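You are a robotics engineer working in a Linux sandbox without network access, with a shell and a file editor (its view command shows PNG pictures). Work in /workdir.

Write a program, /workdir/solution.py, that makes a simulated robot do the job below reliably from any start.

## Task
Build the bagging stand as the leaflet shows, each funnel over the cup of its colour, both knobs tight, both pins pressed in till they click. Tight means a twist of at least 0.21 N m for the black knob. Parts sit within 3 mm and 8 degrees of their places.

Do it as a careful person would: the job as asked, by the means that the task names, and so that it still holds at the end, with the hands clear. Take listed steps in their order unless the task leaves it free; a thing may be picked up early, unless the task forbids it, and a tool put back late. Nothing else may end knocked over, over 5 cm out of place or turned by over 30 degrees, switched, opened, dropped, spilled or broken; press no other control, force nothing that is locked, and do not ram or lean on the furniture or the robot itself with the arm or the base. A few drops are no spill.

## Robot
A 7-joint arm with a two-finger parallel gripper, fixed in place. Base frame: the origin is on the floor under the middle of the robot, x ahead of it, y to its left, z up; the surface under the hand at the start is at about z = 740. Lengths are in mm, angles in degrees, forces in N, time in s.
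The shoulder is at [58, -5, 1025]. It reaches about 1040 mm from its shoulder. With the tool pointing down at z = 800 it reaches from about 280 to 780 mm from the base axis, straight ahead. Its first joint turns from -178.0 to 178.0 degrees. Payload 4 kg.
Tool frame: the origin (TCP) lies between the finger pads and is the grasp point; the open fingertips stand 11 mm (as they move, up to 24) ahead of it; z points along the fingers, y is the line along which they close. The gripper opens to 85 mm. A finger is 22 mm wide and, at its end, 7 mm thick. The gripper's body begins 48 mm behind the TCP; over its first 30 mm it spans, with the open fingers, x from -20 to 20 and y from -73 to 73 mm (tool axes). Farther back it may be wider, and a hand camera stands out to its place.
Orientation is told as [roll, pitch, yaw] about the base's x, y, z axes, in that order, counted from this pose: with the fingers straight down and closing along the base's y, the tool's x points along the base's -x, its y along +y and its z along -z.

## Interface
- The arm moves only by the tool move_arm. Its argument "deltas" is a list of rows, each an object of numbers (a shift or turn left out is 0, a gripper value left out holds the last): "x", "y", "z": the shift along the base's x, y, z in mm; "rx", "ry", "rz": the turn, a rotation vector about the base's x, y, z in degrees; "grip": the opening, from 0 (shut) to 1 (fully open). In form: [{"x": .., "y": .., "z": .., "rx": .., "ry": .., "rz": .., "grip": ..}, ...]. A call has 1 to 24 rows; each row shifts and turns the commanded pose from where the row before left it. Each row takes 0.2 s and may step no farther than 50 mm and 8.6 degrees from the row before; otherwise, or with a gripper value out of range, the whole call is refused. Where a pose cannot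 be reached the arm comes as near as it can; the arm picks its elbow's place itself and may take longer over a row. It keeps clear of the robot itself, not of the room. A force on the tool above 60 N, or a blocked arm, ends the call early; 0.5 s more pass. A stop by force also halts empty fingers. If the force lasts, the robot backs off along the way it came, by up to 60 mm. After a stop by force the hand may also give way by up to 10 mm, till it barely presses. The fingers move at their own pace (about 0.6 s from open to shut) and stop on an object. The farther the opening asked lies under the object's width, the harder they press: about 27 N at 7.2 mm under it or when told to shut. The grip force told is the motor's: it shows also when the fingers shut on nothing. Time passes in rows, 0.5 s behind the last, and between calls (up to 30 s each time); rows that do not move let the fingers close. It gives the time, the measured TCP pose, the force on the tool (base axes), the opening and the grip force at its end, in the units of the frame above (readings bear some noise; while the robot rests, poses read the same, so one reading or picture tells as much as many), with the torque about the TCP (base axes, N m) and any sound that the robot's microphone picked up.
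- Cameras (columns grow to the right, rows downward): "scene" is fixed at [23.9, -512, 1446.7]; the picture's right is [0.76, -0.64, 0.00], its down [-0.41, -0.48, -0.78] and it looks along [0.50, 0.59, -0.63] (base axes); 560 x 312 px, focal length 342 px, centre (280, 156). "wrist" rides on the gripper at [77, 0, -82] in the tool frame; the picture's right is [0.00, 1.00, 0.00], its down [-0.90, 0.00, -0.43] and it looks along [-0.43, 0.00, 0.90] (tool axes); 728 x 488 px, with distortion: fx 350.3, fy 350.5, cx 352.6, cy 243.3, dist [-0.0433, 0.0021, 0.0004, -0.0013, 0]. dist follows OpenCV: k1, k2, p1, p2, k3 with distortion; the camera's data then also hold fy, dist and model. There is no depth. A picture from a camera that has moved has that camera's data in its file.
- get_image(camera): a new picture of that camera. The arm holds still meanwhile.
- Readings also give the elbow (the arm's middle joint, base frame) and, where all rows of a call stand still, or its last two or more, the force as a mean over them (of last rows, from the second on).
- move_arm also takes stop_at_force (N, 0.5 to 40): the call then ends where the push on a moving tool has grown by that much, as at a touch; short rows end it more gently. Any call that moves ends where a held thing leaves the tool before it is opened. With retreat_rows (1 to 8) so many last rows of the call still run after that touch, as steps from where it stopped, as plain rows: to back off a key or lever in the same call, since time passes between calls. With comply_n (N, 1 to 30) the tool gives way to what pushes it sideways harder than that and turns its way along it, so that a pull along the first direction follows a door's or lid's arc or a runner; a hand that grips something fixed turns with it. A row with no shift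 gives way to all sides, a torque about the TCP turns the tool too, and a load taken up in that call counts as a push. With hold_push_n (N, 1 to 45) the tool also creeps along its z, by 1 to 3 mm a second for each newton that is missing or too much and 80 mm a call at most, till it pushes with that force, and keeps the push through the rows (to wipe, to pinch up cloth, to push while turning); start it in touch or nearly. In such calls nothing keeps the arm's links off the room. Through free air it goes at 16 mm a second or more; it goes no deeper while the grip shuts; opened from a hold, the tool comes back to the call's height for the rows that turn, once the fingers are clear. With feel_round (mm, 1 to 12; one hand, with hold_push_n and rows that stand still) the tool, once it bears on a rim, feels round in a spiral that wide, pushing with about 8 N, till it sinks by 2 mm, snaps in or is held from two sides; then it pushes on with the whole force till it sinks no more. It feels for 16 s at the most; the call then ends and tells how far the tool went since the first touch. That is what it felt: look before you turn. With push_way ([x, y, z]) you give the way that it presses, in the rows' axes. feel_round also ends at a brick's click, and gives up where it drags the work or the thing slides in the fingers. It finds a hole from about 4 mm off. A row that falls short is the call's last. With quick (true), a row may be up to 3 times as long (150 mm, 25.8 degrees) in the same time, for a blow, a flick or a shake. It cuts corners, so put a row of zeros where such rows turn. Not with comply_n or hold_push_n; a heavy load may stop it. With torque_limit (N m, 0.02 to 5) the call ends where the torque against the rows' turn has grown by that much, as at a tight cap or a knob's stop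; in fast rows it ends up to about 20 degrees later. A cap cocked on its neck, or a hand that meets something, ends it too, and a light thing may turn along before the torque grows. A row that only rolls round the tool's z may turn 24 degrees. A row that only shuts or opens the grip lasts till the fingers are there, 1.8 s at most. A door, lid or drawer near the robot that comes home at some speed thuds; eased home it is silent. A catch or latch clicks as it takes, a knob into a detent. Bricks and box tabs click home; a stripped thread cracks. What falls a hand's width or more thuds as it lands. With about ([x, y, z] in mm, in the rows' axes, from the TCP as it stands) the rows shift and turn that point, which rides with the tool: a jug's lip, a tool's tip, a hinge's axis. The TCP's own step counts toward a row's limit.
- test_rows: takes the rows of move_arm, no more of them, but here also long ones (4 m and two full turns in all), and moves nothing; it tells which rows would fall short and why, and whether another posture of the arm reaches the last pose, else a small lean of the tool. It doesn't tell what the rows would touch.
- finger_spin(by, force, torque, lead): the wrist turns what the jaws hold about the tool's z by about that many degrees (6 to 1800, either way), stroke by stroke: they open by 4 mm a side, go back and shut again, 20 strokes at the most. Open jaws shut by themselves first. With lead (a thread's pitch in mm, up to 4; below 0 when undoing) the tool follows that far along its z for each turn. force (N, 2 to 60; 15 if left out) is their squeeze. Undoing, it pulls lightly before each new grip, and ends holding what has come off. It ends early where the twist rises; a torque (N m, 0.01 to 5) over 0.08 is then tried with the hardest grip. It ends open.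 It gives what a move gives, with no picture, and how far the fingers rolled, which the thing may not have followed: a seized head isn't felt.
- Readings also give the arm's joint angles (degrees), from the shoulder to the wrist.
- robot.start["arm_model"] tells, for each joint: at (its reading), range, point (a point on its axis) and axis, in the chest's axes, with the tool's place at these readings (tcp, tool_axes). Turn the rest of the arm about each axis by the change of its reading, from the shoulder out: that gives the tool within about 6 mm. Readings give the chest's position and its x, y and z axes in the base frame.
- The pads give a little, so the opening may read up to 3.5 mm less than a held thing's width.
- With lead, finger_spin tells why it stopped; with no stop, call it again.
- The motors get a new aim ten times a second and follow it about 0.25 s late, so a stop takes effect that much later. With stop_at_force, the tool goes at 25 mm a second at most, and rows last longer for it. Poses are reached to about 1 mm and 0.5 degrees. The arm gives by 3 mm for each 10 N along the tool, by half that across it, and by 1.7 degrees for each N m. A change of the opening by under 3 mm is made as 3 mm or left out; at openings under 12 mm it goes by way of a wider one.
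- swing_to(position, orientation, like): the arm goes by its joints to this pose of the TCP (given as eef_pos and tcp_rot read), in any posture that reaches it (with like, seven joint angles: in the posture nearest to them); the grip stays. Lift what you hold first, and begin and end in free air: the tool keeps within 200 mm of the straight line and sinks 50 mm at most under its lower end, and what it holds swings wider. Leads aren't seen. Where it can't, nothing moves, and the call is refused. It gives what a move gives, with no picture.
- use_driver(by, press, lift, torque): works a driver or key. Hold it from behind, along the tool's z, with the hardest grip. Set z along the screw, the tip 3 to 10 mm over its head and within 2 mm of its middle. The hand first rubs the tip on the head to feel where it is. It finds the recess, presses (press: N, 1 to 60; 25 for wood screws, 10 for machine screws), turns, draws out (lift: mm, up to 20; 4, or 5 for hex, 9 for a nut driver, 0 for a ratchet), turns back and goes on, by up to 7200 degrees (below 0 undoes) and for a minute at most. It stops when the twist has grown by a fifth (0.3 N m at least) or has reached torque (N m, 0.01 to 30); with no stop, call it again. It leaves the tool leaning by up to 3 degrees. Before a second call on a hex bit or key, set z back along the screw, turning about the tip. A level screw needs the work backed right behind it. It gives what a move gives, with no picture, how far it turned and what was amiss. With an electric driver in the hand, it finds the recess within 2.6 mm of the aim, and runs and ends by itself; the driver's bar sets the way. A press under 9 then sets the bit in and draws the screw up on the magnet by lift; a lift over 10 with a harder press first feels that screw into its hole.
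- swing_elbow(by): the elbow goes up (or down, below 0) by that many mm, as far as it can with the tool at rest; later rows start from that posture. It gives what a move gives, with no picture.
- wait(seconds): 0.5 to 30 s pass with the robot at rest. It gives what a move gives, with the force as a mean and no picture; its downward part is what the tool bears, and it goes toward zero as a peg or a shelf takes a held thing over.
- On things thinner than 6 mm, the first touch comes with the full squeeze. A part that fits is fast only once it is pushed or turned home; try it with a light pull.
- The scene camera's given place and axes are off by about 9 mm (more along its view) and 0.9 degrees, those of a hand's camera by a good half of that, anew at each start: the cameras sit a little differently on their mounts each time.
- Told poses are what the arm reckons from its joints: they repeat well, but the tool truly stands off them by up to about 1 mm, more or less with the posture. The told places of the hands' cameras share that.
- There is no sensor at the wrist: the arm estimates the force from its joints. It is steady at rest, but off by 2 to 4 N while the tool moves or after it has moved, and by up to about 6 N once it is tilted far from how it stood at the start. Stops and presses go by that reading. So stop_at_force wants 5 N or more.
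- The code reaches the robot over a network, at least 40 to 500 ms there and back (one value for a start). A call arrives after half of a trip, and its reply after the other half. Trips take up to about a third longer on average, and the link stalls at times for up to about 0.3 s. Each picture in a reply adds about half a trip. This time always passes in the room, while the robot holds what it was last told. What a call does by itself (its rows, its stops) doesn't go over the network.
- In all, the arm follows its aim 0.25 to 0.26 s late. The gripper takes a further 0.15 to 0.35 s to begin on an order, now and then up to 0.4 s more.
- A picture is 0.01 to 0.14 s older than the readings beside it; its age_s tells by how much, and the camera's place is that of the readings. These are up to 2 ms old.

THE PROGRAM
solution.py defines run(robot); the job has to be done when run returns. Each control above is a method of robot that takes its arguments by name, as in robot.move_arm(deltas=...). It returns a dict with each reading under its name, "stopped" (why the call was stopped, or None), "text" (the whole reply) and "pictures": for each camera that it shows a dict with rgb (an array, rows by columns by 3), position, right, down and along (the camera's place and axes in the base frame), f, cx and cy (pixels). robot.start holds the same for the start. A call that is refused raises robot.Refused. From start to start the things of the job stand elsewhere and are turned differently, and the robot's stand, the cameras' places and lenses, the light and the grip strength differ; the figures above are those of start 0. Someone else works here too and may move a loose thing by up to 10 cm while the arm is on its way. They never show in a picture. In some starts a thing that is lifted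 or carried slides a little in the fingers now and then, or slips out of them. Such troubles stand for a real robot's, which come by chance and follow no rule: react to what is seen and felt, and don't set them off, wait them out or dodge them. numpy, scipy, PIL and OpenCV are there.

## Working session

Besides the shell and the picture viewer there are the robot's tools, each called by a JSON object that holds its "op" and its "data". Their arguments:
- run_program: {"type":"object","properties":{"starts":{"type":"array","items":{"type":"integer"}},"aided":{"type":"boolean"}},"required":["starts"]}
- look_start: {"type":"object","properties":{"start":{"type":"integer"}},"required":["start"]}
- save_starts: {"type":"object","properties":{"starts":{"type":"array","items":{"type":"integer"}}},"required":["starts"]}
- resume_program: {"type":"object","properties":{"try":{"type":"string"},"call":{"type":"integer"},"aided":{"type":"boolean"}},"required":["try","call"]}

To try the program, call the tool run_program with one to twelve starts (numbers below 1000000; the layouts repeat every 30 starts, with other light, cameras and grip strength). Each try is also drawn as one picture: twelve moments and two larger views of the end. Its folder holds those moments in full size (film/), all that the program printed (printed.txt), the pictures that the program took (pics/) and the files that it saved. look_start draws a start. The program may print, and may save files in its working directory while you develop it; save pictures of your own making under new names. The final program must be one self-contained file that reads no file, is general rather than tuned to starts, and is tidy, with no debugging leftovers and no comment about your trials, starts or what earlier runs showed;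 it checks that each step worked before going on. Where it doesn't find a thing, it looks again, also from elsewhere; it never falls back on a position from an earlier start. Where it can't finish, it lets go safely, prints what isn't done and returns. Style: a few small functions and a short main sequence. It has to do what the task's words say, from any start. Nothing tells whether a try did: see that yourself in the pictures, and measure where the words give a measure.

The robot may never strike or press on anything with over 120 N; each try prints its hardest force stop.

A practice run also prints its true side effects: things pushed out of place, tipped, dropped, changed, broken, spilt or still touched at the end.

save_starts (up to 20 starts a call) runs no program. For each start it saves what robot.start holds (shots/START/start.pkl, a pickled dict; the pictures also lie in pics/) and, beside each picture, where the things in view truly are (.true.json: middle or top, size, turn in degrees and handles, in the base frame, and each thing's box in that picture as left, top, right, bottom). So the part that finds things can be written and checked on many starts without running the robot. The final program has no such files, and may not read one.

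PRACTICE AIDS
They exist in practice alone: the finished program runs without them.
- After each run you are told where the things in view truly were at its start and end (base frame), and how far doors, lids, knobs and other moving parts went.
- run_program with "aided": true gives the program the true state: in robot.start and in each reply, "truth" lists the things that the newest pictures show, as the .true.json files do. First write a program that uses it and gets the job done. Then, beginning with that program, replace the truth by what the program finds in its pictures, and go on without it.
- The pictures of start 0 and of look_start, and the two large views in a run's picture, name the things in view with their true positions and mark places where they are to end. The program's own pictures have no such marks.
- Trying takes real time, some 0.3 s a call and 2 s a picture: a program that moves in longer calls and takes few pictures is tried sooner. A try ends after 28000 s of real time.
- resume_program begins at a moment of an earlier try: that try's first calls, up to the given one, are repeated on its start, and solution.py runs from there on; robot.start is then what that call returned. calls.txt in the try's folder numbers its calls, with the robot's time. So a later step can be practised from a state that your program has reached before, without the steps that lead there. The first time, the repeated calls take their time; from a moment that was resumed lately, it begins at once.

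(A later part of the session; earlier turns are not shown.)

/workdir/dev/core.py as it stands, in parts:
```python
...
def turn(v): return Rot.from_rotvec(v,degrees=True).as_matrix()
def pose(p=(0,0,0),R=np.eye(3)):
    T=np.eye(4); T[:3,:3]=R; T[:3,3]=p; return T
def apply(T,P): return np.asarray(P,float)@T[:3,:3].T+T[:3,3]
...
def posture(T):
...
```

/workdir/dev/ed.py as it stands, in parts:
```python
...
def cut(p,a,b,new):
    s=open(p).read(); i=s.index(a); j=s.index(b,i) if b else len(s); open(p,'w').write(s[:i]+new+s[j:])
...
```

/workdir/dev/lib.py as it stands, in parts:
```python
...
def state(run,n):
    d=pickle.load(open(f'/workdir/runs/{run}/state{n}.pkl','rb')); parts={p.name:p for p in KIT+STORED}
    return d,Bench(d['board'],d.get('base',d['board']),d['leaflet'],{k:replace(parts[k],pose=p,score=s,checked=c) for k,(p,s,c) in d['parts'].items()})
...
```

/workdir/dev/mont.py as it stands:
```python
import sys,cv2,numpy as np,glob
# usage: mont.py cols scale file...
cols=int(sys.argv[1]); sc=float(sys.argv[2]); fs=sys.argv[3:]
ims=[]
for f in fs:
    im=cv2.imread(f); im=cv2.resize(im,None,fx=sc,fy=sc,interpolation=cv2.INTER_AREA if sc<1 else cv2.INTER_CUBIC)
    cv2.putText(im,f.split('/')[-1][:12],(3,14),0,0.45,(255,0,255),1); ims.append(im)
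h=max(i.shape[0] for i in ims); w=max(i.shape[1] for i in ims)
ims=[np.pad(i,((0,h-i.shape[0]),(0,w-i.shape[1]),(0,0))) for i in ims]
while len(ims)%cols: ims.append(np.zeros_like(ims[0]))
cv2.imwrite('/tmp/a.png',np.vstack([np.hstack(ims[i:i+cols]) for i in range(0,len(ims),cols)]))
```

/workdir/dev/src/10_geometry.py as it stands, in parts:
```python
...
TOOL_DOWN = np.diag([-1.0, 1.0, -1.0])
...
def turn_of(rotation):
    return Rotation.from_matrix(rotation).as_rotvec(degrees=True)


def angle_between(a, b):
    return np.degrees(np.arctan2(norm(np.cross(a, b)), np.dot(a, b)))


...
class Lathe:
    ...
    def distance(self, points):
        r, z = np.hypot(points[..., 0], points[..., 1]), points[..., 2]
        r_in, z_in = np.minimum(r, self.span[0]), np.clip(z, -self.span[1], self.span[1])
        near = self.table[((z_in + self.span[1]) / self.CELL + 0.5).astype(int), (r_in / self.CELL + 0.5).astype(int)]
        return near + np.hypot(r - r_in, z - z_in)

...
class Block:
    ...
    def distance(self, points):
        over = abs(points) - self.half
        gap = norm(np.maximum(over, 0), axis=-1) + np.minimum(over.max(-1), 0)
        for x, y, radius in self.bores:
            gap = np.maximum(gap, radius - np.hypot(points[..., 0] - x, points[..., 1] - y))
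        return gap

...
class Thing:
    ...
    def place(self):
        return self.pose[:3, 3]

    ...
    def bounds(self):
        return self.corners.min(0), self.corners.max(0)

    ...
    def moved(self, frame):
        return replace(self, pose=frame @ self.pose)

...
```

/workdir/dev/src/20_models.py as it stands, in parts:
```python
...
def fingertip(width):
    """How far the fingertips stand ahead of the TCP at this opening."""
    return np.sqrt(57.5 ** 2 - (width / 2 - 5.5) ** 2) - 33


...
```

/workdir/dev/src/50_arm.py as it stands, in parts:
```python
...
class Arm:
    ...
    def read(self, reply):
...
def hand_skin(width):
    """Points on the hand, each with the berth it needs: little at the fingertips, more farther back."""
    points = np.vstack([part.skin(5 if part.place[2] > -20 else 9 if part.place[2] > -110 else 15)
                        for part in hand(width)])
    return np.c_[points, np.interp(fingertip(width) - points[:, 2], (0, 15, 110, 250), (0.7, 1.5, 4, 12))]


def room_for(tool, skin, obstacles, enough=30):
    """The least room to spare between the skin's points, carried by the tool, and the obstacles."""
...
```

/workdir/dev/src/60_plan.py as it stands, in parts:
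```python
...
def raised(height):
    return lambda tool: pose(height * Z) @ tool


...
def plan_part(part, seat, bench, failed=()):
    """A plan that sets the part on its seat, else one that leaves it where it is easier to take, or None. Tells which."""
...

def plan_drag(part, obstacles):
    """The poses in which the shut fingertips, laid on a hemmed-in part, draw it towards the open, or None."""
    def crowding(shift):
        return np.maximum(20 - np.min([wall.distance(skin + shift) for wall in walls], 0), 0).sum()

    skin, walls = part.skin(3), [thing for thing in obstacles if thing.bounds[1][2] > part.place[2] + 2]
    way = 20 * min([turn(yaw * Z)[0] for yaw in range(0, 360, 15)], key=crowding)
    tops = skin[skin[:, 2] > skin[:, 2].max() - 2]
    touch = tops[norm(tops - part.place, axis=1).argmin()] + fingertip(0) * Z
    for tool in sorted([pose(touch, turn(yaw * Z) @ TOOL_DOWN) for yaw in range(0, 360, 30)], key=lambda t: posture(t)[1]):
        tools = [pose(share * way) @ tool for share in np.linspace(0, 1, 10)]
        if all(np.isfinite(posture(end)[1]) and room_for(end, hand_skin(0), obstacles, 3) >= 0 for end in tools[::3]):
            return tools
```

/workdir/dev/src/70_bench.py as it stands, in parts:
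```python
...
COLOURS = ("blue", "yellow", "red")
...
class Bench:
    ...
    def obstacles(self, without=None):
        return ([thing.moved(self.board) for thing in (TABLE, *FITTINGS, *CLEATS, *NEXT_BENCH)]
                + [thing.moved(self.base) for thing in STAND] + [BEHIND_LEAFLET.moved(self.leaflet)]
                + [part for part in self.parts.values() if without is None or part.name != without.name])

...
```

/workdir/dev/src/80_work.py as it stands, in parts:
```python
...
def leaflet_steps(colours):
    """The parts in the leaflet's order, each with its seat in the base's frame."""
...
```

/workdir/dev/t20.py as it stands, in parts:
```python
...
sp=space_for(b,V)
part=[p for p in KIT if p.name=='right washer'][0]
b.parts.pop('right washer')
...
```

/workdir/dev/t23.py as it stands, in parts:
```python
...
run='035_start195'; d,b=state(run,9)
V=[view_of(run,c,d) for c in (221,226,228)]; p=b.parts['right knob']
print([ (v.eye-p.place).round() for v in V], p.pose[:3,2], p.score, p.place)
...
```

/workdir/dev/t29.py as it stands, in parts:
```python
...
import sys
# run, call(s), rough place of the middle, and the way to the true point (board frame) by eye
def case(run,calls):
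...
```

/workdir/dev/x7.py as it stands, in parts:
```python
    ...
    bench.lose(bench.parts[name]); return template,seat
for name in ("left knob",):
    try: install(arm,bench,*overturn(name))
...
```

```bash
cd /workdir && cat dev/src/50_arm.py; cat dev/lib.py; cat dev/src/90_main.py; cat options.txt
```

```text
# ---------------------------------------------------------------- the arm

SHOULDER, UPPER_ARM, FOREARM, WRIST_TO_TCP = np.array([60, 0, 1025.0]), 420.8, 314.4, 309.5
JOINT_AXES, JOINT_LIMITS = [Z, Y, -Z, Y, -Z, Y, -Z], np.array([175, 126, 175, 145, 175, 117, 175])
NEAREST, FARTHEST = 255, 722
MAST = [box("mast", (-105, 145, 700), (-58, 192, 1500)), box("head", (-60, 70, 1490), (10, 280, 1560))]


class Trouble(Exception):
    """A step that did not work out."""


class Refusal(Trouble):
    """A call that the robot did not take."""


def tool_at(joints):
    frame = pose(SHOULDER)
    for axis, angle, length in zip(JOINT_AXES, joints, (0, UPPER_ARM, 0, FOREARM, 0, WRIST_TO_TCP, 0)):
        frame = frame @ pose(rotation=turn(axis * angle)) @ pose(length * Z)
    return frame @ pose(rotation=turn(180 * Z))


def wrist_of(tool):
    return tool[:3, 3] - WRIST_TO_TCP * tool[:3, 2] - SHOULDER


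def strain(joints):
    """How uncomfortable postures are: elbow out, wrist twisted, joints near their ends."""
    return (np.square(joints[..., 2::2] / (45, 70, 130)).sum(-1) / 2
            + np.square(np.maximum(25 + abs(joints) - JOINT_LIMITS, 0)).sum(-1) / 400)


def mast_room(joints, tool):
    """The room between the arm's links and the robot's own mast."""
    bearing, stoop = np.radians(joints[..., 0]), np.radians(joints[..., 1])
    elbow = UPPER_ARM * np.stack([np.sin(stoop) * np.cos(bearing), np.sin(stoop) * np.sin(bearing), np.cos(stoop)], -1)
    corners = np.broadcast_arrays(0 * X, elbow, wrist_of(tool), tool[:3, 3] - SHOULDER)
    points = SHOULDER + np.concatenate(np.linspace(corners[:-1], corners[1:], 7))
    return np.minimum(*[part.distance(points).min(0) for part in MAST]) - 45


def posture(tool):
    """The most comfortable joint angles for a tool pose, and their cost (inf: out of reach)."""
    wrist = wrist_of(tool)
    if not NEAREST - 1 < norm(wrist) < FARTHEST + 1:
        return None, np.inf
    q4 = np.arccos((wrist @ wrist - UPPER_ARM ** 2 - FOREARM ** 2) / (2 * UPPER_ARM * FOREARM))
    q3 = np.radians(np.arange(-70, 71, 7))
    ahead, aside = FOREARM * np.sin(q4) * np.array([np.cos(q3), -np.sin(q3)])
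    out = np.sqrt(np.maximum(wrist[:2] @ wrist[:2] - aside ** 2, 1))
    q2 = np.arctan2(out, wrist[2]) - np.arctan2(ahead, UPPER_ARM + FOREARM * np.cos(q4))
    q1 = np.arctan2(wrist[1], wrist[0]) - np.arctan2(aside, out)
    forearm = Rotation.from_euler("ZYZ", np.c_[q1, q2, -q3]).as_matrix() @ turn(np.degrees(q4) * Y)
    rest = forearm.transpose(0, 2, 1) @ tool[:3, :3] @ turn(180 * Z)
    joints = np.degrees(np.c_[q1, q2, q3, np.full(len(q3), q4), -np.arctan2(rest[:, 1, 2], rest[:, 0, 2]),
                              np.arccos(np.clip(rest[:, 2, 2], -1, 1)), -np.arctan2(rest[:, 2, 1], -rest[:, 2, 0])])
    joints = np.r_[joints, wrap(joints * (1, 1, 1, 1, 1, -1, 1) + (0, 0, 0, 0, 180, 0, 180))]
    room = mast_room(joints, tool) if wrist[0] < 200 else 50
    costs = strain(joints) + max(norm(wrist) - 690, 0) / 30 + np.maximum(45 - room, 0) / 20
    costs[(abs(joints) > JOINT_LIMITS - 3).any(1) | np.tile(out < 50, 2) | (room < 5)] = np.inf
    return joints[costs.argmin()], costs.min()


def within_reach(tool):
    """The pose, shifted towards or away from the robot as far as needed to be reached."""
    wrist = wrist_of(tool)
    out = np.sqrt(max(np.clip(norm(wrist), NEAREST, FARTHEST) ** 2 - wrist[2] ** 2, 0))
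    return pose(unit(wrist * (1, 1, 0)) * (out - norm(wrist[:2]))) @ tool


def between(start, goal):
    """Poses along the straight way to the goal; the hand's camera never swings round by the robot's side."""
    def split(tool):
        lean = turn_onto(-Z, tool[:3, 2])
        bearing, facing = [np.degrees(np.arctan2(way[1], way[0])) for way in (tool[:3, 3], lean.T @ tool[:3, 0])]
        return np.r_[tool[:3, 3], turn_of(lean), bearing + wrap(facing - bearing)]

    a, b = split(start), split(goal)
    b[6] = a[6] + wrap(b[6] - a[6]) if abs(wrap(b[6] - a[6])) < 25 else b[6]
    count = int(max(norm((b - a)[:3]) / 40, (norm((b - a)[3:6]) + abs(b - a)[6]) / 8)) + 1
    return [pose(v[:3], turn(v[3:6]) @ turn((v[6] + 180) * Z) @ TOOL_DOWN) for v in np.linspace(a, b, count + 1)[1:]]


def difference(a, b):
    """How far apart two poses are, in mm and in degrees."""
    return norm(a[:3, 3] - b[:3, 3]), norm(turn_of(a[:3, :3] @ b[:3, :3].T))


class Arm:
    """The robot's controls in terms of tool poses."""

    def __init__(self, robot):
        self.robot, self.correction, self.heard = robot, np.zeros(9), ""
        self.held, self.span = None, 0      # the part in the fingers (in the tool's frame) and its width between them
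        self.read(robot.start)
        self.aim = self.tool
        self.mount = inv(self.tool) @ camera_pose(robot.start["pictures"]["wrist"])

    def read(self, reply):
        self.tool = pose(reply["eef_pos"], Rotation.from_euler("xyz", reply["tcp_rot"], True).as_matrix() @ TOOL_DOWN)
        self.width, self.joints = reply["grip_width"], np.array(reply["joint angles"])
        self.stopped = reply.get("stopped")
        self.force, self.text = np.array(reply["wrist_force"]), reply.get("text", "")  # dbg
        self.heard += str(reply.get("heard") or "")
        self.calls = getattr(self, "calls", -1) + 1; self.reply = reply  # dbg
        log(f"#{self.calls}", self.tool[:3, 3].round(1), self.joints.round(), self.force, self.width, f"t={reply['time_s']:.0f}/{time.time() - T0:.0f}", (self.stopped or "")[:60], reply.get("heard", ""))  # dbg

    def command(self, control, **arguments):
        try:
            self.read(getattr(self.robot, control)(**arguments))
        except self.robot.Refused as refusal:
            log("REFUSED", control, arguments.get("like"))  # dbg
            raise Refusal(f"{control} was refused: {refusal}") from None
        self.aim = self.tool

    def follow(self, poses, width=None, **options):
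        """Moves through the poses, a row each. Tells whether nothing stopped it."""
        for first in range(0, len(poses), 24):
            chain = [self.aim, *poses[first:first + 24]]
            steps = [np.r_[b[:3, 3] - a[:3, 3], turn_of(b[:3, :3] @ a[:3, :3].T)] for a, b in zip(chain, chain[1:])]
            rows = [dict(zip(("x", "y", "z", "rx", "ry", "rz"), step.tolist())) for step in steps]
            grip = {} if width is None else {"grip": float(np.clip(width / 85, 0, 1))}
            self.command("move_arm", deltas=[{**row, **grip} for row in rows], **options)
            if self.stopped or max(difference(self.tool, chain[-1])) > 6:
                return False
            self.aim = chain[-1]
        return True

    def go(self, goal, **options):
        return self.follow(between(self.aim, goal), **options)

    def trim(self, goal):
        """Moves to the goal in free air, and once more if the measured pose falls short of it."""
        self.go(goal)
        shift, angle = difference(self.tool, goal)
        if 1.2 < shift < 10 or 0.5 < angle < 5:
            self.aim = self.tool
            self.go(goal)

    def roll_to(self, goal):
        """Goes to a nearby pose that differs mostly by a roll, in the long rows that rolling allows."""
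        way = between(self.aim, goal)
        rolls = [turn_of(b[:3, :3] @ a[:3, :3].T)[2] for a, b in zip([self.aim, *way], way)]
        steps = np.linspace(-sum(rolls), 0, 2 + int(abs(sum(rolls)) / 24))
        self.go(goal @ pose(rotation=turn(-steps[0] * Z)))
        self.follow([goal @ pose(rotation=turn(-step * Z)) for step in steps[1:]])

    def press(self, poses, force, **options):
        """Follows the poses while it pushes down with that force."""
        self.follow(poses, hold_push_n=force, push_way=[0, 0, -1], **options)
        self.aim = self.tool

    def grip(self, width):
        self.follow([self.aim], width)

    def swing(self, joints):
        """Goes straight by the joints, in legs so short that the tool hardly bows off a straight line."""
        for count in range(1, 9):
            stops = np.linspace(self.joints, joints, 2 * count + 1)
            places = np.array([tool_at(stop)[:3, 3] for stop in stops])
            bows = places[1::2] - (places[:-1:2] + places[2::2]) / 2
            if norm(bows, axis=1).max() < 100 and bows[:, 2].min() > -20:
                break
        for stop in stops[2::2]:
            angles = Rotation.from_matrix(tool_at(stop)[:3, :3] @ TOOL_DOWN).as_euler("xyz", True)
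            self.command("swing_to", position=tool_at(stop)[:3, 3].tolist(), orientation=angles.tolist(), like=stop.tolist())
            log("swung", self.joints - stop)  # dbg

    def strained(self, bearable):
        """Whether the joints have drifted into a posture that much less comfortable than needed."""
        best, _ = posture(self.tool)
        return best is not None and strain(self.joints) > strain(best) + bearable

    def flips_for(self, goal):
        """Whether the wrist has to bend over to its other side for the goal, which rows do badly."""
        best, _ = posture(goal)
        return best is not None and best[5] * self.joints[5] < 0 and abs(best[5] - self.joints[5]) > 50

    def look(self):
        reply = self.robot.get_image(camera="wrist")
        self.heard += str(reply.get("heard") or "")
        self.calls += 1; self.truth = reply.get("truth"); log(f"#{self.calls} look"); SHOTS[self.calls] = self.tool, self.width  # dbg
        return View(reply["pictures"]["wrist"], self.tool, self.width, self.mount, self.correction)

    def looking(self, eye, target, top):
        """The tool pose that puts the camera at the eye, facing the target, with the picture's top that way."""
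        along = unit(target - eye)
        right = unit(np.cross(along, top))
        return within_reach(pose(eye, np.c_[right, np.cross(along, right), along]) @ inv(self.mount))


# ---------------------------------------------------------------- keeping clear

@lru_cache(maxsize=None)
def hand_skin(width):
    """Points on the hand, each with the berth it needs: little at the fingertips, more farther back."""
    points = np.vstack([part.skin(5 if part.place[2] > -20 else 9 if part.place[2] > -110 else 15)
                        for part in hand(width)])
    return np.c_[points, np.interp(fingertip(width) - points[:, 2], (0, 15, 110, 250), (0.7, 1.5, 4, 12))]


def room_for(tool, skin, obstacles, enough=30):
    """The least room to spare between the skin's points, carried by the tool, and the obstacles."""
    points, room = apply(tool, skin[:, :3]), enough
    low, high = points.min(0) - enough, points.max(0) + enough
    for thing in obstacles:
        least, most = thing.bounds
        if (least < high).all() and (most > low).all():
            near = ((points > least - room - 12) & (points < most + room + 12)).all(1)
            room = np.min(thing.distance(points[near]) - skin[near, 3], initial=room)
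            if room < 0:
                break
    return room


def clear_way(start, goal, skin, obstacles):
    """The lowest way up, across and down that keeps a good berth; a long way also clears things not known of."""
    rooms = [min(room_for(end, skin, obstacles), 3) - 1 for end in (start, goal)]
    stray = [box("stray", (-2000, -2000, 0), (2000, 2000, TABLE_Z + 70))] if difference(start, goal)[0] > 60 else []
    for height in min(start[2, 3], goal[2, 3]) + np.arange(0, 320 + abs(start - goal)[2, 3], 25):
        over_start, over_goal = [pose(max(height - end[2, 3], 0) * Z) @ end for end in (start, goal)]
        legs = [between(over_start, over_goal), between(start, over_start), between(over_goal, goal)]
        across, up, down = [[within_reach(tool) for tool in leg] for leg in legs]
        checks = (across[::-1], obstacles + stray, 14), (up, obstacles, rooms[0]), (down, obstacles, rooms[1])
        if all(room_for(tool, skin, things) >= least for leg, things, least in checks for tool in leg):
            way = [start, *up, *across, *down]
            return [tool for a, b in zip(way, way[1:]) if max(difference(a, b)) > 1e-3
                    for tool in (between(a, b) if difference(a, b)[0] > 48 else [b])]
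    raise Trouble("no clear way")


def straighten(arm, goal, skin, obstacles):
    """Swings, clear of everything, into the comfortable posture for a pose over the goal."""
    def aloft(tool):
        poses = [within_reach(pose(rise * Z) @ tool) for rise in range(0, 260, 20)]
        poses = [lifted for lifted in poses if np.isfinite(posture(lifted)[1])] or poses[:1]
        return max(poses, key=lambda lifted: room_for(lifted, skin, obstacles, 70) + min(lifted[2, 3], TABLE_Z + 180))

    def room_at(joints):
        return min(room_for(tool_at(joints), skin, obstacles, 50), 20 + mast_room(joints, tool_at(joints)))

    arm.follow(clear_way(arm.aim, aloft(arm.tool), skin, obstacles))
    start, end = arm.joints, posture(aloft(goal))[0]
    if end is None:
        return
    least = min(room_at(start), room_at(end)) - 5
    for lift, away in sorted(itertools.product(range(0, 60, 8), (0, 25, 50)), key=sum):
        detour = np.linspace(start, end, 9)[[1, 7]] - (away, lift, 0, 0, 0, 0, 0)
        stops = [start, *detour, end] if lift or away else [start, end]
        sweep = np.vstack([np.linspace(a, b, 2 + int(abs(b - a).max() / 5)) for a, b in zip(stops, stops[1:])])
        if all(room_at(joints) >= least for joints in sweep):
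            log("straighten", start.round(), end.round(), lift, away, least)  # dbg
            with suppress(Refusal):
                for stop in stops[1:]:
                    arm.swing(stop)
            return


def travel(arm, goal, obstacles, width=None, bearable=1.3):
    """Takes the hand, and what it holds, to the goal without touching anything, and into a fair posture."""
    skin = hand_skin(round(max(arm.width, width or 0)))
    if arm.held:
        skin = np.r_[skin, np.pad(arm.held.skin(8), ((0, 0), (0, 1)))]
    for attempt in range(3):
        if attempt or arm.flips_for(goal):
            straighten(arm, goal, skin, obstacles)
        arrived = arm.follow(clear_way(arm.aim, goal, skin, obstacles), width)
        if arm.stopped:
            raise Trouble(f"stopped on the way: {arm.stopped}")
        if arrived and (attempt or not arm.strained(bearable)):
            return
    raise Trouble("could not reach a pose")


import glob as _g
for _f in sorted(_g.glob('/workdir/dev/src/*.py')): exec(compile(open(_f).read(),_f,'exec'))
np.set_printoptions(precision=2,suppress=True,linewidth=200)
DATA=['009_start%d'%s for s in (61,62,63,64,66,68,70,74,76,77,78,84)]
def load(run):
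    d=pickle.load(open(f'/workdir/runs/{run}/data.pkl','rb')); V=[]
    for s in d['shots']:
        if s['cam']!='wrist': continue
        p=dict(s['pic']); p['rgb']=cv2.imdecode(p['rgb'],1)
        v=View(p,s['T'],s['width'],d['mount'],np.zeros(9)); v.tag=s['tag']; v.truth=s['truth']; v.width=s['width']; V.append(v)
    return d,V
def overlay(v,things,others=(),sc=2,around=None,size=110,col=(255,0,255)):
    im=cv2.resize(v.rgb[...,::-1],None,fx=sc,fy=sc,interpolation=cv2.INTER_CUBIC)
    if things:
      for u in (v.project(visible_edges(v,things,others)[:,:3])+.5)*sc-.5:
        cv2.circle(im,tuple(np.round(u*16).astype(int)),14,col,-1,cv2.LINE_AA,4)
    if around is not None:
        c=(v.project(np.array(around))*sc); return cv2.getRectSubPix(im,(int(size*sc),int(size*sc)),tuple(map(float,c)))
    return im
def grid(ims,cols,f='/tmp/a.png'):
    h=max(i.shape[0] for i in ims); w=max(i.shape[1] for i in ims)
    ims=[np.pad(i,((0,h-i.shape[0]),(0,w-i.shape[1]),(0,0))) for i in ims]
    while len(ims)%cols: ims.append(np.zeros_like(ims[0]))
    cv2.imwrite(f,np.vstack([np.hstack(ims[i:i+cols]) for i in range(0,len(ims),cols)]))
def truth_of(V):
    out=[]
    for v in V:
        for t in v.truth or []:
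            if not any(t['name']==o['name'] and norm(np.subtract(t['centre'],o['centre']))<4 for o in out): out.append(t)
    return out
def ortho(v,B,z,x0,x1,y0,y1,sc):
    Xg,Yg=np.meshgrid(np.arange(x0,x1,1/sc),np.arange(y1,y0,-1/sc))
    return cv2.remap(v.rgb,v.project(apply(B,np.stack([Xg,Yg,Xg*0+z],-1))).astype(np.float32),None,cv2.INTER_CUBIC)[...,::-1].copy()
def calibrated(run,tags=('survey','cal','over')):
    d,V=load(run)
    B,C=calibrate([v for v in V if v.tag in tags],pose((6,-5,0))@pickle.load(open('/tmp/cal0.pkl','rb'))[DATA.index(run)][0])
    for v in V: v.correct(C)
    return d,V,B,C
def quick(i):
    d,V=load(DATA[i]); B,C=pickle.load(open('/workdir/dev/cal.pkl','rb'))[i]
    for v in V: v.correct(C)
    return d,V,B,C
import json
def state(run,n):
    d=pickle.load(open(f'/workdir/runs/{run}/state{n}.pkl','rb')); parts={p.name:p for p in KIT+STORED}
    return d,Bench(d['board'],d.get('base',d['board']),d['leaflet'],{k:replace(parts[k],pose=p,score=s,checked=c) for k,(p,s,c) in d['parts'].items()})
def pics(run):
    """call number -> picture file"""
    looks=[int(l.split()[0][1:]) for l in open(f'/workdir/runs/{run}/log.txt') if l.rstrip().endswith(' look')]
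    files=sorted(_g.glob(f"/workdir/runs/{run}/pics/*_wrist.png"),key=lambda f:int(os.path.basename(f).split("_")[0]))
    return dict(zip(looks[::-1],files[::-1]))
def view_of(run,call,d,width=85):
    f=pics(run)[call]; p=json.load(open(f[:-4]+'.json')); p['rgb']=cv2.imread(f)[...,::-1].copy()
    return View(p,*pickle.load(open(f'/workdir/runs/{run}/shots.pkl','rb'))[call],d['mount'],d['correction'])
def looks(run,after):
    L=open(f'runs/{run}/log.txt').read().split('\n'); i0=[i for i,l in enumerate(L) if after in l][0]
    return [int(l.split()[0][1:]) for l in L[i0:] if l.endswith(' look')]
def run(robot):
    arm, steps = Arm(robot), leaflet_steps(COLOURS)
    try:
        bench, colours = explore(arm)
        steps = leaflet_steps(colours)
        while steps:
            save_state(arm, bench, colours, 17 - len(steps))  # dbg
            install(arm, bench, *steps[0])
            steps.pop(0)
        print("The stand is built.")
    except Trouble as trouble:
        print(f"Stopped: {trouble}. Not fitted: {', '.join(part.name for part, _ in steps)}.")
    arm.go(within_reach(raised(80)(arm.tool)))
# dbg-begin
def true_error(arm, part):
    words = [w for w in part.name.split() if w not in ("left", "right", "far", "near")]
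    same = [t for t in getattr(arm, "truth", None) or [] if all(w in t["name"] for w in words)]
    if not same: return ""
    t = min(same, key=lambda t: norm(t["centre"] - part.place))
    return f"| truth {(t['centre'] - part.place).round(1)} tilt {t['tilt']}"


def save_state(arm, bench, colours, done):
    pickle.dump(dict(board=bench.board, base=bench.base, leaflet=bench.leaflet, mount=arm.mount, correction=arm.correction, colours=colours, done=done,
                     parts={k: (p.pose, p.score, p.checked) for k, p in bench.parts.items()}), open(f"state{done}.pkl", "wb"))
    log(f"=== state{done} at call {arm.calls} time", arm.reply["time_s"], "real", round(time.time() - T0))


def load_state(robot, path):
    d = pickle.load(open(path, "rb"))
    if "wrist" not in robot.start.get("pictures", {}): robot.start["pictures"] = robot.get_image(camera="wrist")["pictures"]
    arm = Arm(robot); arm.mount, arm.correction = d["mount"], d["correction"]
    parts = {p.name: p for p in KIT + STORED}
    return arm, Bench(d["board"], d.get("base", d["board"]), d["leaflet"], {k: replace(parts[k], pose=p, score=s, checked=c) for k, (p, s, c) in d["parts"].items()}), d["colours"], d["done"]


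T0 = time.time()
OPTIONS = eval(open("/workdir/options.txt").read())


plain_travel, DROPPED = travel, set()
def travel(arm, goal, obstacles, width=None, bearable=1.3):
    rng = np.random.default_rng(int(abs(goal[0, 3]) * 1e4))
    odds = OPTIONS.get("drops", 0)
    if arm.held and isinstance(odds, dict): odds = odds.get(arm.held.name.split()[-1], odds.get("rest", 0))
    if arm.held and arm.held.name not in DROPPED and not arm.flips_for(goal) and rng.random() < odds:
        DROPPED.add(arm.held.name)
        way = clear_way(arm.aim, goal, np.r_[hand_skin(round(arm.width)), np.pad(arm.held.skin(8), ((0, 0), (0, 1)))], obstacles)
        arm.follow(way[:rng.integers(1, len(way) + 1)])
        log("DROP", arm.held.name, arm.held.moved(arm.tool).place)
        arm.grip(arm.span + 12); arm.go(raised(70)(arm.tool)); arm.grip(0)
        raise Trouble("dropped on purpose")
    return plain_travel(arm, goal, obstacles, width, bearable)


plain_run = run
def run(robot):
    try:
        if set(OPTIONS) <= {"fast", "drops"}: plain_run(robot); raise SystemExit
        if OPTIONS.get("resume"):
            arm, bench, colours, done = load_state(robot, "/workdir/runs/" + OPTIONS["resume"]); arm.calls = OPTIONS.get("call", 0)
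        else:
            arm = Arm(robot); (bench, colours), done = explore(arm), 0
        i = done - 1
        for i, (part, seat) in list(enumerate(leaflet_steps(colours)))[done:OPTIONS.get("stop")]:
            save_state(arm, bench, colours, i)
            if i not in OPTIONS.get("skip", ()): install(arm, bench, part, seat)
        save_state(arm, bench, colours, i + 1)
        if OPTIONS.get("then"): exec(open(OPTIONS["then"]).read(), {**globals(), **locals()})
    except SystemExit: pass
    except Exception: print(traceback.format_exc()[-600:])
    pickle.dump(SHOTS, open("shots.pkl", "wb"))
    open("log.txt", "w").write("\n".join(LOG) + "\n")
# dbg-end
dict(stop=0, then='/workdir/dev/x9.py')
```

```bash
cd /workdir && sed -n 215,345p runs/056_start1022/calls.txt | tr '\n' ';' | sed 's/ s / /g; s/move_arm/m/g; s/get_image/IMG/g'; cd runs/056_start1022/pics && python ../../../dev/mont.py 3 0.6 $(for n in 250 256 262 269 271 276 279 286 296 310 313 333; do echo ${n}_wrist.png; done); cat 313_wrist.json
```

```text
215 514.5 m;216 514.9 IMG;217 520.4 m;218 520.8 IMG;219 522.9 m;220 523.4 IMG;221 525.4 m;222 525.9 IMG;223 531.4 m;224 531.9 IMG;225 533.4 m;226 536.3 m;227 538.6 m;228 540.4 m;229 542.2 m;230 542.7 IMG;231 544.2 m;232 544.7 IMG;233 546.2 m;234 551.3 m;235 553.2 m;236 555.0 m;237 555.5 IMG;238 569.0 m;239 569.5 IMG;240 571.0 m;241 573.9 m;242 575.5 m;243 577.1 m;244 578.4 m;245 581.4 m;246 581.9 IMG;247 583.8 m;248 584.3 IMG;249 587.0 m;250 587.5 IMG;251 592.5 m;252 592.9 IMG;253 595.6 m;254 596.1 IMG;255 598.7 m;256 599.2 IMG;257 605.2 m;258 607.4 m;259 607.8 IMG;260 609.8 m;261 610.2 IMG;262 613.0 m;263 613.4 IMG;264 620.1 m;265 620.6 IMG;266 623.2 m;267 623.7 IMG;268 626.3 m;269 626.8 IMG;270 644.8 m;271 645.2 IMG;272 646.6 m;273 647.8 m;274 650.8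 m;275 652.4 m;276 654.1 m;277 656.1 m;278 658.1 swing_to;279 661.6 swing_to;280 665.2 swing_to;281 667.1 swing_to;282 668.9 m;283 670.5 m;284 671.9 m;285 673.6 m;286 677.6 swing_to;287 681.5 swing_to;288 684.8 swing_to;289 686.5 m;290 687.0 IMG;291 689.1 m;292 689.6 IMG;293 691.6 m;294 692.1 IMG;295 695.8 m;296 696.2 IMG;297 698.5 m;298 699.0 IMG;299 701.4 m;300 701.9 IMG;301 711.9 m;302 712.4 IMG;303 714.0 m;304 716.9 m;305 718.5 m;306 720.3 m;307 722.1 m;308 723.9 swing_to;309 728.3 swing_to;310 730.0 swing_to;311 731.8 m;312 732.3 IMG;313 733.7 m;314 737.5 m;315 739.5 m;316 741.3 m;317 743.5 m;318 744.0 IMG;319 745.8 m;320 746.3 IMG;321 748.5 m;322 749.0 IMG;323 752.6 m;324 753.0 IMG;325 754.5 m;326 757.5 m;327 759.2 m;328 761.0 m;329 763.6 m;330 764.1 IMG;331 766.2 m;332 767.4 m;333 767.8 IMG;334 769.4 m;335 774.0 m;336 775.6 m;337 777.4 m;338 777.9 IMG;339 781.2 m;340 781.7 IMG;341 783.7 m;342 784.1 IMG;343 786.1 m;344 786.5 IMG;345 792.6 m;{"position": [750.8, 355.9, 911.1], "right": [0.6735, -0.7383, 0.0375], "down": [-0.7178, -0.6411, 0.2715], "along": [-0.1764, -0.2098, -0.9617], "f": 350.3, "cx": 352.6, "cy": 243.3, "fy": 350.5, "dist": [-0.0433, 0.0021, 0.0004, -0.0013, 0], "model": "radial", "age_s": 0.032}
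```

View /tmp/a.png

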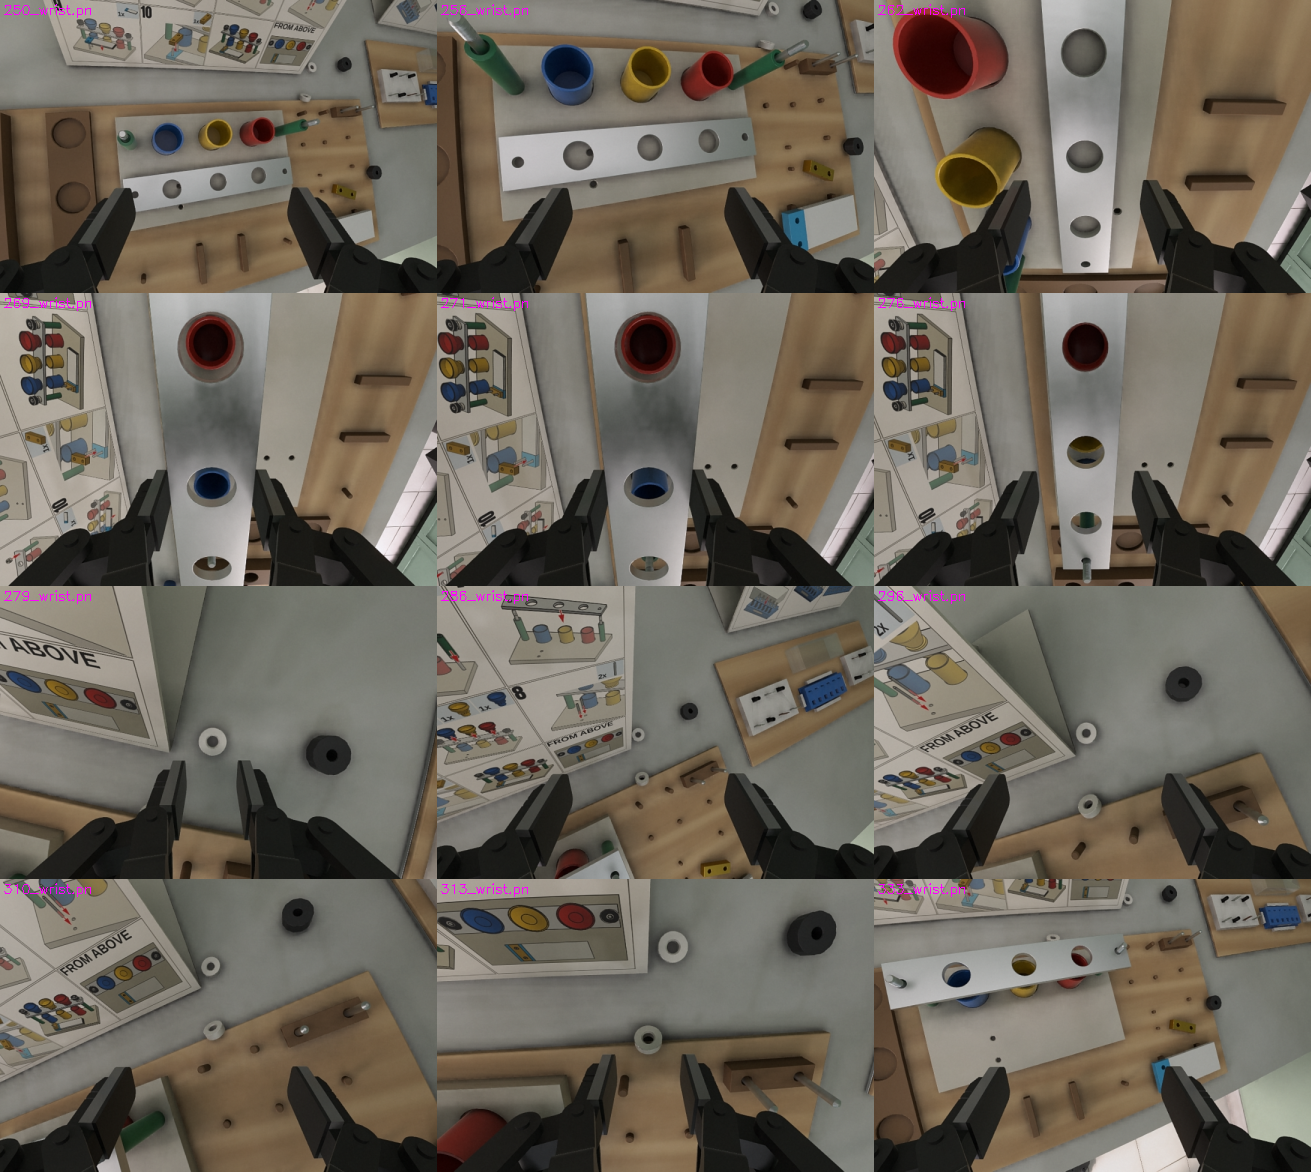

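```bash
cd /workdir/runs/056_start1023/pics && python ../../../dev/mont.py 4 0.5 $(for n in 459 462 483 485 487 496 498 508 515 517 519 526 534 538 555 558 566 572 576 582; do echo ${n}_wrist.png; done)
```

```text
(no output)
```

View /tmp/a.png

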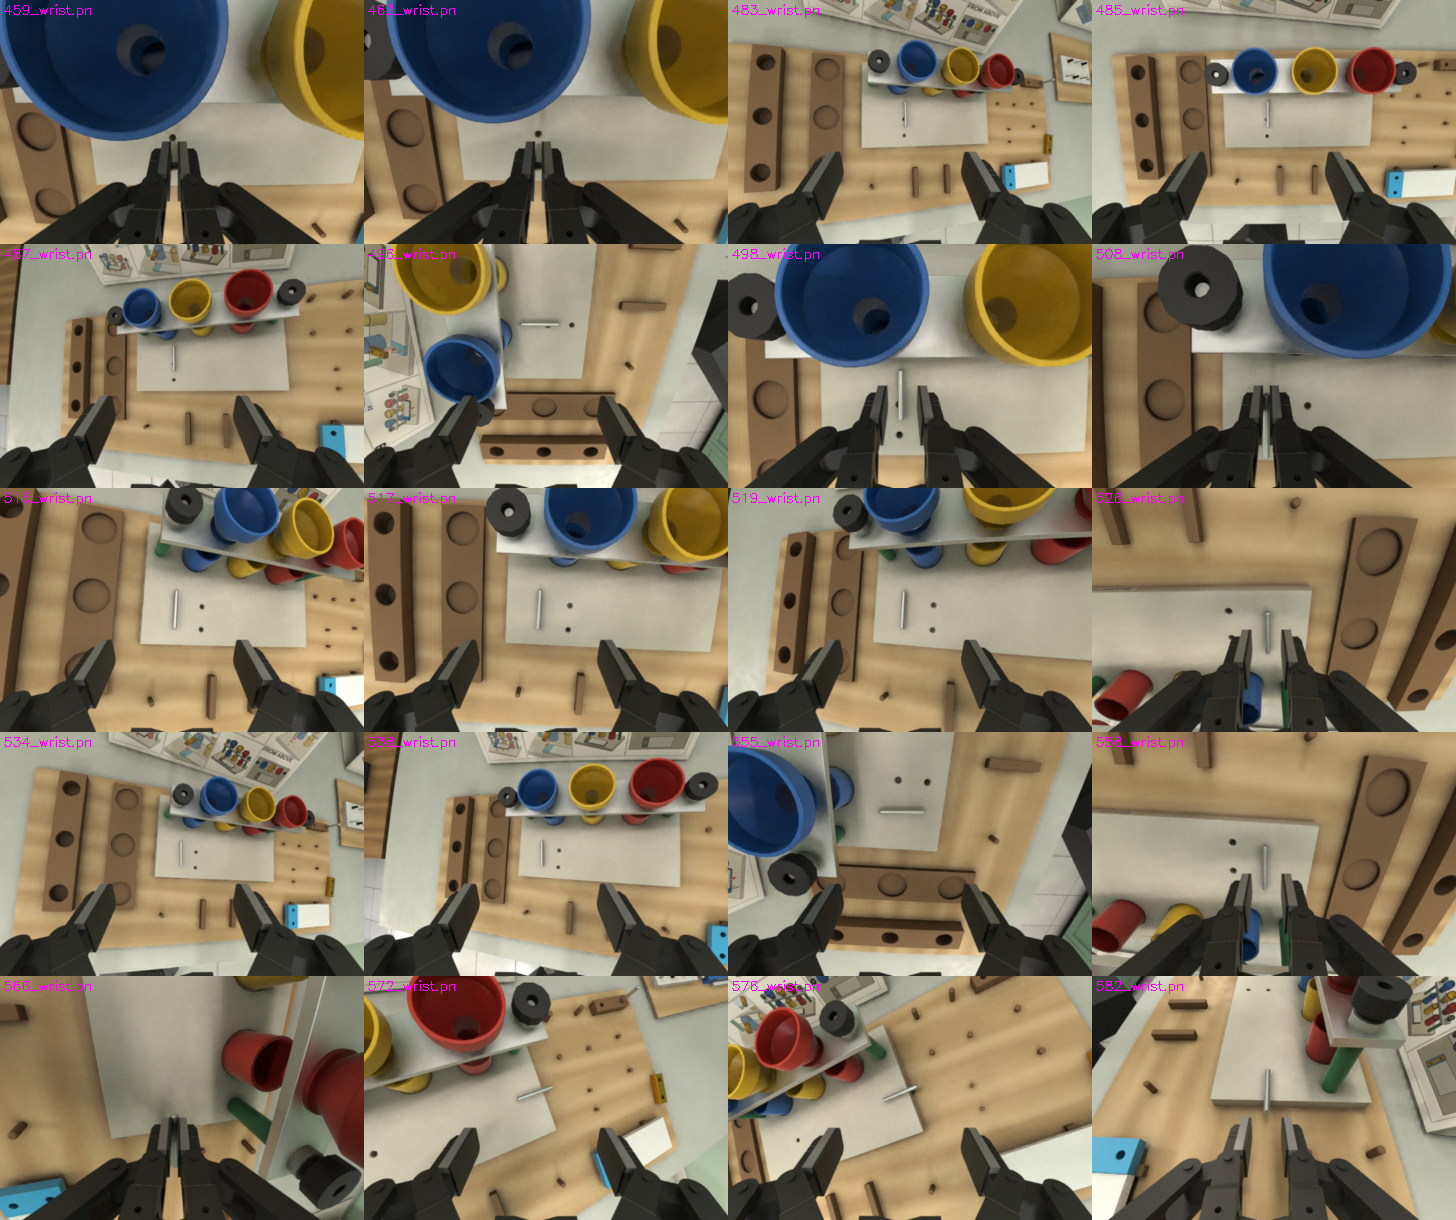

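```bash
cd /workdir && ls -d runs/*_start{2,32,62,122,302}/state7.pkl 2>/dev/null; cat dev/t40.py; cat dev/ed.py; sed -n 1,110p dev/src/20_models.py
```

```text
runs/027_start122/state7.pkl
runs/042_start302/state7.pkl
exec(open('/workdir/dev/lib.py').read())
import sys
def redo(run,st,pat,name,skip=0,n=3,kind='search',verbose=False):
    global VERBOSE
    d,b=state(run,st); t,seat=[x for x in leaflet_steps(COLOURS) if x[0].name==name][0]; b.parts.pop(name,None)
    t=replace(t,hints=([] if t.pose is None else [b.board@t.pose])+[b.base@seat])
    V=[view_of(run,c,d) for c in looks(run,pat)[skip:skip+n]]
    if n<=5:
        rays=[(v.eye,v.camera[:3,2]) for v in V[:3]]; Am=sum(np.eye(3)-np.outer(a,a) for e,a in rays); spot=np.linalg.solve(Am,sum((np.eye(3)-np.outer(a,a))@e for e,a in rays))
        mid=apply(inv(b.board),spot)[:2]; m=175 if kind=='search' else 60; space=space_for(b,V,mid-m,mid+m)
    else: space=space_for(b,V)
    VERBOSE=verbose; LOG.clear(); t0=time.time(); f=find_part(space,t,b.known())
    if verbose: builtins.print('\n'.join(LOG))
    builtins.print(run,name,kind,n,f and (round(float(f.score),2),apply(inv(b.board),f.place).round(),round(tilt_of(f))),round(time.time()-t0),'s',flush=True); return f,V,b
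if __name__=='__main__' and len(sys.argv)==1 and 't40' in sys.argv[0]:
    redo('042_start307',2,'DROP red cup','red cup'); redo('042_start307',2,'DROP red cup','red cup',3,kind='inspect')
    redo('042_start302',10,'DROP blue funnel','blue funnel'); redo('042_start302',10,'DROP blue funnel','blue funnel',3,11)
    redo('042_start305',14,'DROP near pin','near pin',verbose=True); redo('042_start305',14,'DROP near pin','near pin',3,11,verbose=True)
    redo('042_start300',13,'DROP far pin','far pin'); redo('042_start300',13,'DROP far pin','far pin',3,kind='inspect')
def sub(p,a,b,n=1):
    s=open(p).read(); assert s.count(a)>=1,(p,a); open(p,'w').write(s.replace(a,b) if n==0 else s.replace(a,b,n))
def cut(p,a,b,new):
    s=open(p).read(); i=s.index(a); j=s.index(b,i) if b else len(s); open(p,'w').write(s[:i]+new+s[j:])
G,MO,FI,F,A,P,B,W,M=['/workdir/dev/src/%s.py'%n for n in ('10_geometry','20_models','30_fit','40_find','50_arm','60_plan','70_bench','80_work','90_main')]
# ---------------------------------------------------------------- the kit and the hand
# The board's frame lies on the table under the board's middle: x to the robot's right, y away from it.
# The stand's base is loose on the board; its frame is the same as long as it has not been pushed.

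TABLE_Z = 740
BOARD_TOP, BASE_TOP, BRIDGE_TOP, ROD_TOP = 9, 25, 103, 123
ROW_Y, SEAT_X, ROD_X = 97, (-72, 0, 72), (-124, 124)
PIN_X, PIN_Y = -60, (27, -5)

CUP = Lathe((0, 0), (20.5, 0), (20.5, 52), (18.5, 52), (18.5, 2), (0, 2))
FUNNEL = Lathe((10.7, 0), (12, 0), (13, 2), (13, 20), (18, 20), (18, 23), (14, 23), (28, 46), (28, 60),
               (25.7, 60), (25.7, 46), (10.7, 23))
TUBE = Lathe((4.7, 0), (9, 0), (9, 70), (4.7, 70))
WASHER = Lathe((4.7, 0), (11, 0), (11, 8), (4.7, 8))
KNOB = Lathe((4.3, 0), (9, 0), (9, 6), (14.8, 6), (14.8, 18), (4.3, 18))
PIN = Lathe((0, 0), (3, 0), (3, 49.5), (1, 52), (0, 52))
ROD = Lathe((0, 0), (4, 0), (4, ROD_TOP - BASE_TOP - 1.5), (2.8, ROD_TOP - BASE_TOP), (0, ROD_TOP - BASE_TOP))
BRIDGE = Block((276, 48, 8), [(x, 0, 13.7) for x in SEAT_X] + [(x, 0, 4.7) for x in ROD_X])
PAD = Block((150, 56, 11), [(-60, y, 3.8) for y in (-16, 16)], [((-45, -28, 5.5), (-45, 28, 5.5))])
KEEPER = Block((54, 18, 12), [(x, 0, 3.8) for x in (-16, 16)])

TABLE = box("table", (-2000, -2000, -100), (2000, 2000, 0))
BOARD = box("board", (-370, -160, 0), (370, 160, BOARD_TOP))
BASE = box("base", (-142, -27, BOARD_TOP), (142, 137, BASE_TOP),
           [(x, ROW_Y, 21.3) for x in SEAT_X] + [(PIN_X, y, 3.2) for y in PIN_Y])
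RODS = [standing("rod", ROD, x, ROW_Y, BASE_TOP) for x in ROD_X]
RACKS = [box("rack", (-322, -90, BOARD_TOP), (-278, 150, 31), [(-300, y, 13.7) for y in (-60, 30, 120)]),
         box("rack", (-233, -90, BOARD_TOP), (-177, 150, 17), [(-205, y, 21.3) for y in (-60, 30, 120)]),
         box("rack", (275, 120, BOARD_TOP), (345, 140, 24.5), [(x, 130, 3.8) for x in (288, 332)])]
PEGS = [standing("peg", Lathe((0, 0), (radius, 0), (radius, height), (0, height)), x, y, BOARD_TOP)
        for radius, height, places in ((3.8, 20, [(190, 130), (245, 130)]), (3.8, 4, [(190, 70), (245, 70)]),
                                       (3.6, 6, [(310, 75), (310, 13)]), (2.7, 6, [(220, 6), (220, -26)]))
        for x, y in places]
CLEATS = ([box("cleat", (x - 5, -130, BOARD_TOP), (x + 5, -70, 21)) for x in (-36, 36)]
          + [box("cleat", (x - 5, -143, BOARD_TOP), (x + 5, -77, 17)) for x in (210, 300)]
          + [box("cleat", (x - 4, -104, BOARD_TOP), (x + 4, -96, 27)) for x in ROD_X]
          + [box("rack", (-233, -90, BOARD_TOP), (-177, 150, 11))])
STAND, FITTINGS = [BASE, *RODS], [BOARD, *RACKS, *PEGS]
NEXT_BENCH = [box("neighbour", (450, near, 0), (900, far, top))
              for near, far, top in ((90, 140, BOARD_TOP), (135, 330, 35), (280, 500, 270))]

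# The leaflet's frame lies on the table under the middle of its lower edge; the sheet leans back from there.
LEAFLET_SLOPE = pose((0, 0, 2), turn(62 * X))
LEAFLET_GRID = ([((x, -140, 1), (x, 126, 1)) for x in (-203, -101.5, 0, 101.5, 203)]
                + [((-203, y, 1), (203, y, 1)) for y in (-140, -51, 37)])
LEAFLET = Thing("leaflet", Block((420, 297, 2), lines=LEAFLET_GRID), LEAFLET_SLOPE @ pose((0, 148.5, -1)))
BEHIND_LEAFLET = Thing("leaflet", Block((420, 297, 200)), LEAFLET_SLOPE @ pose((0, 148.5, -102)))
FUNNELS_ON_LEAFLET = [apply(LEAFLET_SLOPE, ring(5, 0, 12)[:, :3] + (x, 62, 0)) for x in (127, 150, 173)]

CAMERA_AT = (77, 0, -82)
# The edges that the open fingers show to the hand camera, in the tool's frame.
FINGER_EDGES = np.vstack([stroke(np.multiply(a, (1, side, 1)), np.multiply(b, (1, side, 1)), 1.5) for side in (-1, 1)
                          for a, b in (((-11.2, 42.5, -19), (-11.2, 42.5, 7)), ((-7, 42.5, 11), (7, 42.5, 11)),
                                       ((11, 44.5, 11), (11, 48.5, 11)), ((11, 43.5, -21), (11, 43.5, 8)),
                                       ((11, 48.6, -13), (11, 48.6, 9)))])


def fingertip(width):
    """How far the fingertips stand ahead of the TCP at this opening."""
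    return np.sqrt(57.5 ** 2 - (width / 2 - 5.5) ** 2) - 33


def link(a, b, breadth):
    """A finger link between two joints in the tool's y-z plane."""
    a, b = np.array([0, *a]), np.array([0, *b])
    along = unit(b - a)
    return Thing("hand", Block((breadth, 12, norm(b - a) + 10)), pose((a + b) / 2, np.c_[X, np.cross(along, X), along]))


@lru_cache(maxsize=None)
def hand(width):
    """The gripper, its cameras and the wrist as boxes in the tool's frame."""
    face, tip = width / 2, fingertip(width)
    knuckle = (min(62.5, 56 + 0.14 * width), -63.5 - 0.27 * width)
    finger = [box("pad", (-11, face, tip - 37.5), (11, face + 7.5, tip)),
              box("hand", (-10, face + 7, tip - 42), (10, face + 13.5, tip - 6)),
              link((face + 7.5, tip - 44.5), (face + 25.5, tip - 51), 28),
              link((face + 7.5, tip - 44.5), (13, -77.5), 39),
              link((face + 25.5, tip - 51), knuckle, 36),
              link((30.6, -83.5), knuckle, 28)]
    body = [box("hand", (-18, -28, -80), (18, 28, -48)),
            box("hand", (-20, -42, -105), (20, 42, -70)),
            box("hand", (-56, -17, -122), (-30, 17, -82)),
            box("hand", (30, -47, -172), (82, 47, -132)),
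            box("camera", (60, -18, -128), (102, 18, -82)),
            Thing("hand", Lathe((0, 0), (46, 0), (46, 160), (39, 200), (39, 255), (0, 255)), pose((0, 0, -227)))]
    return finger + [part.moved(pose(rotation=turn(180 * Z))) for part in finger] + body
```

```bash
cd /workdir && cat > /tmp/e.py <<'E'
exec(open('/workdir/dev/ed.py').read())
cut(P,'def plan_drag(part, obstacles):',None,'''def plan_drag(part, obstacles):
    """The poses in which the shut fingertips, laid on a part, draw it towards the open and the robot, or None."""
    def awkwardness(shift):
        crowding = np.maximum(20 - np.min([wall.distance(skin + shift) for wall in walls], 0), 0)
        return crowding.mean() + norm((part.place + shift)[:2]) / 5

    skin, walls = part.skin(3), [thing for thing in obstacles if thing.bounds[1][2] > part.place[2] + 2]
    way = 20 * min([turn(yaw * Z)[0] for yaw in range(0, 360, 15)], key=awkwardness)
    tops = skin[skin[:, 2] > skin[:, 2].max() - 2]
    touch = tops[norm(tops - part.place, axis=1).argmin()]
    for lean in (0, 12, 24, 35, 45):
        starts = [pose(touch, turn(yaw * Z) @ TOOL_DOWN @ turn(side * lean * Y)) @ pose((11 * side, 0, -fingertip(0)))
                  for yaw in range(0, 360, 15) for side in np.unique(np.sign([lean, -lean]))]
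        for start in sorted(starts, key=lambda tool: posture(tool)[1]):
            tools = [pose(share * way) @ start for share in np.linspace(0, 1, 10)]
            ends = [raised(35)(start), *tools[::3]]
            if all(np.isfinite(posture(end)[1]) and room_for(end, hand_skin(0), obstacles, 3) >= 0 for end in ends):
                return tools


''')
E
python /tmp/e.py; cat > dev/t60.py <<'E'
exec(open('/workdir/dev/lib.py').read())
import sys
d,b=state('042_start302',7)
print=builtins.print
print(b.board[:3,3], apply(inv(b.board),b.leaflet[:3,3]), turn_of((inv(b.board)@b.leaflet)[:3,:3]))
t,seat=[x for x in leaflet_steps(COLOURS) if x[0].name=='right washer'][0]
for n in ('right washer','left knob','right knob'): b.parts.pop(n,None)
w=replace(t,pose=pose((776,347,744)),score=.8)
print('board frame',apply(inv(b.board),w.place),'leaflet frame',apply(inv(b.leaflet),w.place))
for k in range(4):
    t0=time.time(); plan,direct=plan_part(w,b.base@seat,b); print(w.place,plan and round(plan.cost,1),direct,round(time.time()-t0,1))
    if plan: break
    t0=time.time(); tools=plan_drag(w,b.obstacles(w))
    if not tools: print('no drag'); break
    low=apply(tools[0],hand_skin(0)[:,:3]); low=low[low[:,2]<low[:,2].min()+.3]
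    print(' drag',tools[-1][:3,3]-tools[0][:3,3],'lean',angle_between(tools[0][:3,2],-Z),posture(tools[0]),'low',low.mean(0)-w.place,round(time.time()-t0,1))
    w=w.moved(pose(tools[-1][:3,3]-tools[0][:3,3]))
E
python dev/t60.py
```

```text
[444.47 347.3  739.46] [  3.62 221.62   1.02] [-0.32 -0.08 -1.28]
board frame [235.48 233.37   4.55] leaflet frame [231.55  16.89   3.29]
[776. 347. 744.] None True 4.6
 drag [  5.18 -19.32   0.  ] lean 24.000000000000004 (array([20.08, 68.89, -7.  , 43.69, -4.02, 45.52, 25.93]), np.float64(0.0336385283022334)) low [4.6  0.98 4.  ] 0.1
[781.18 327.68 744.  ] 5.4 True 2.7
```

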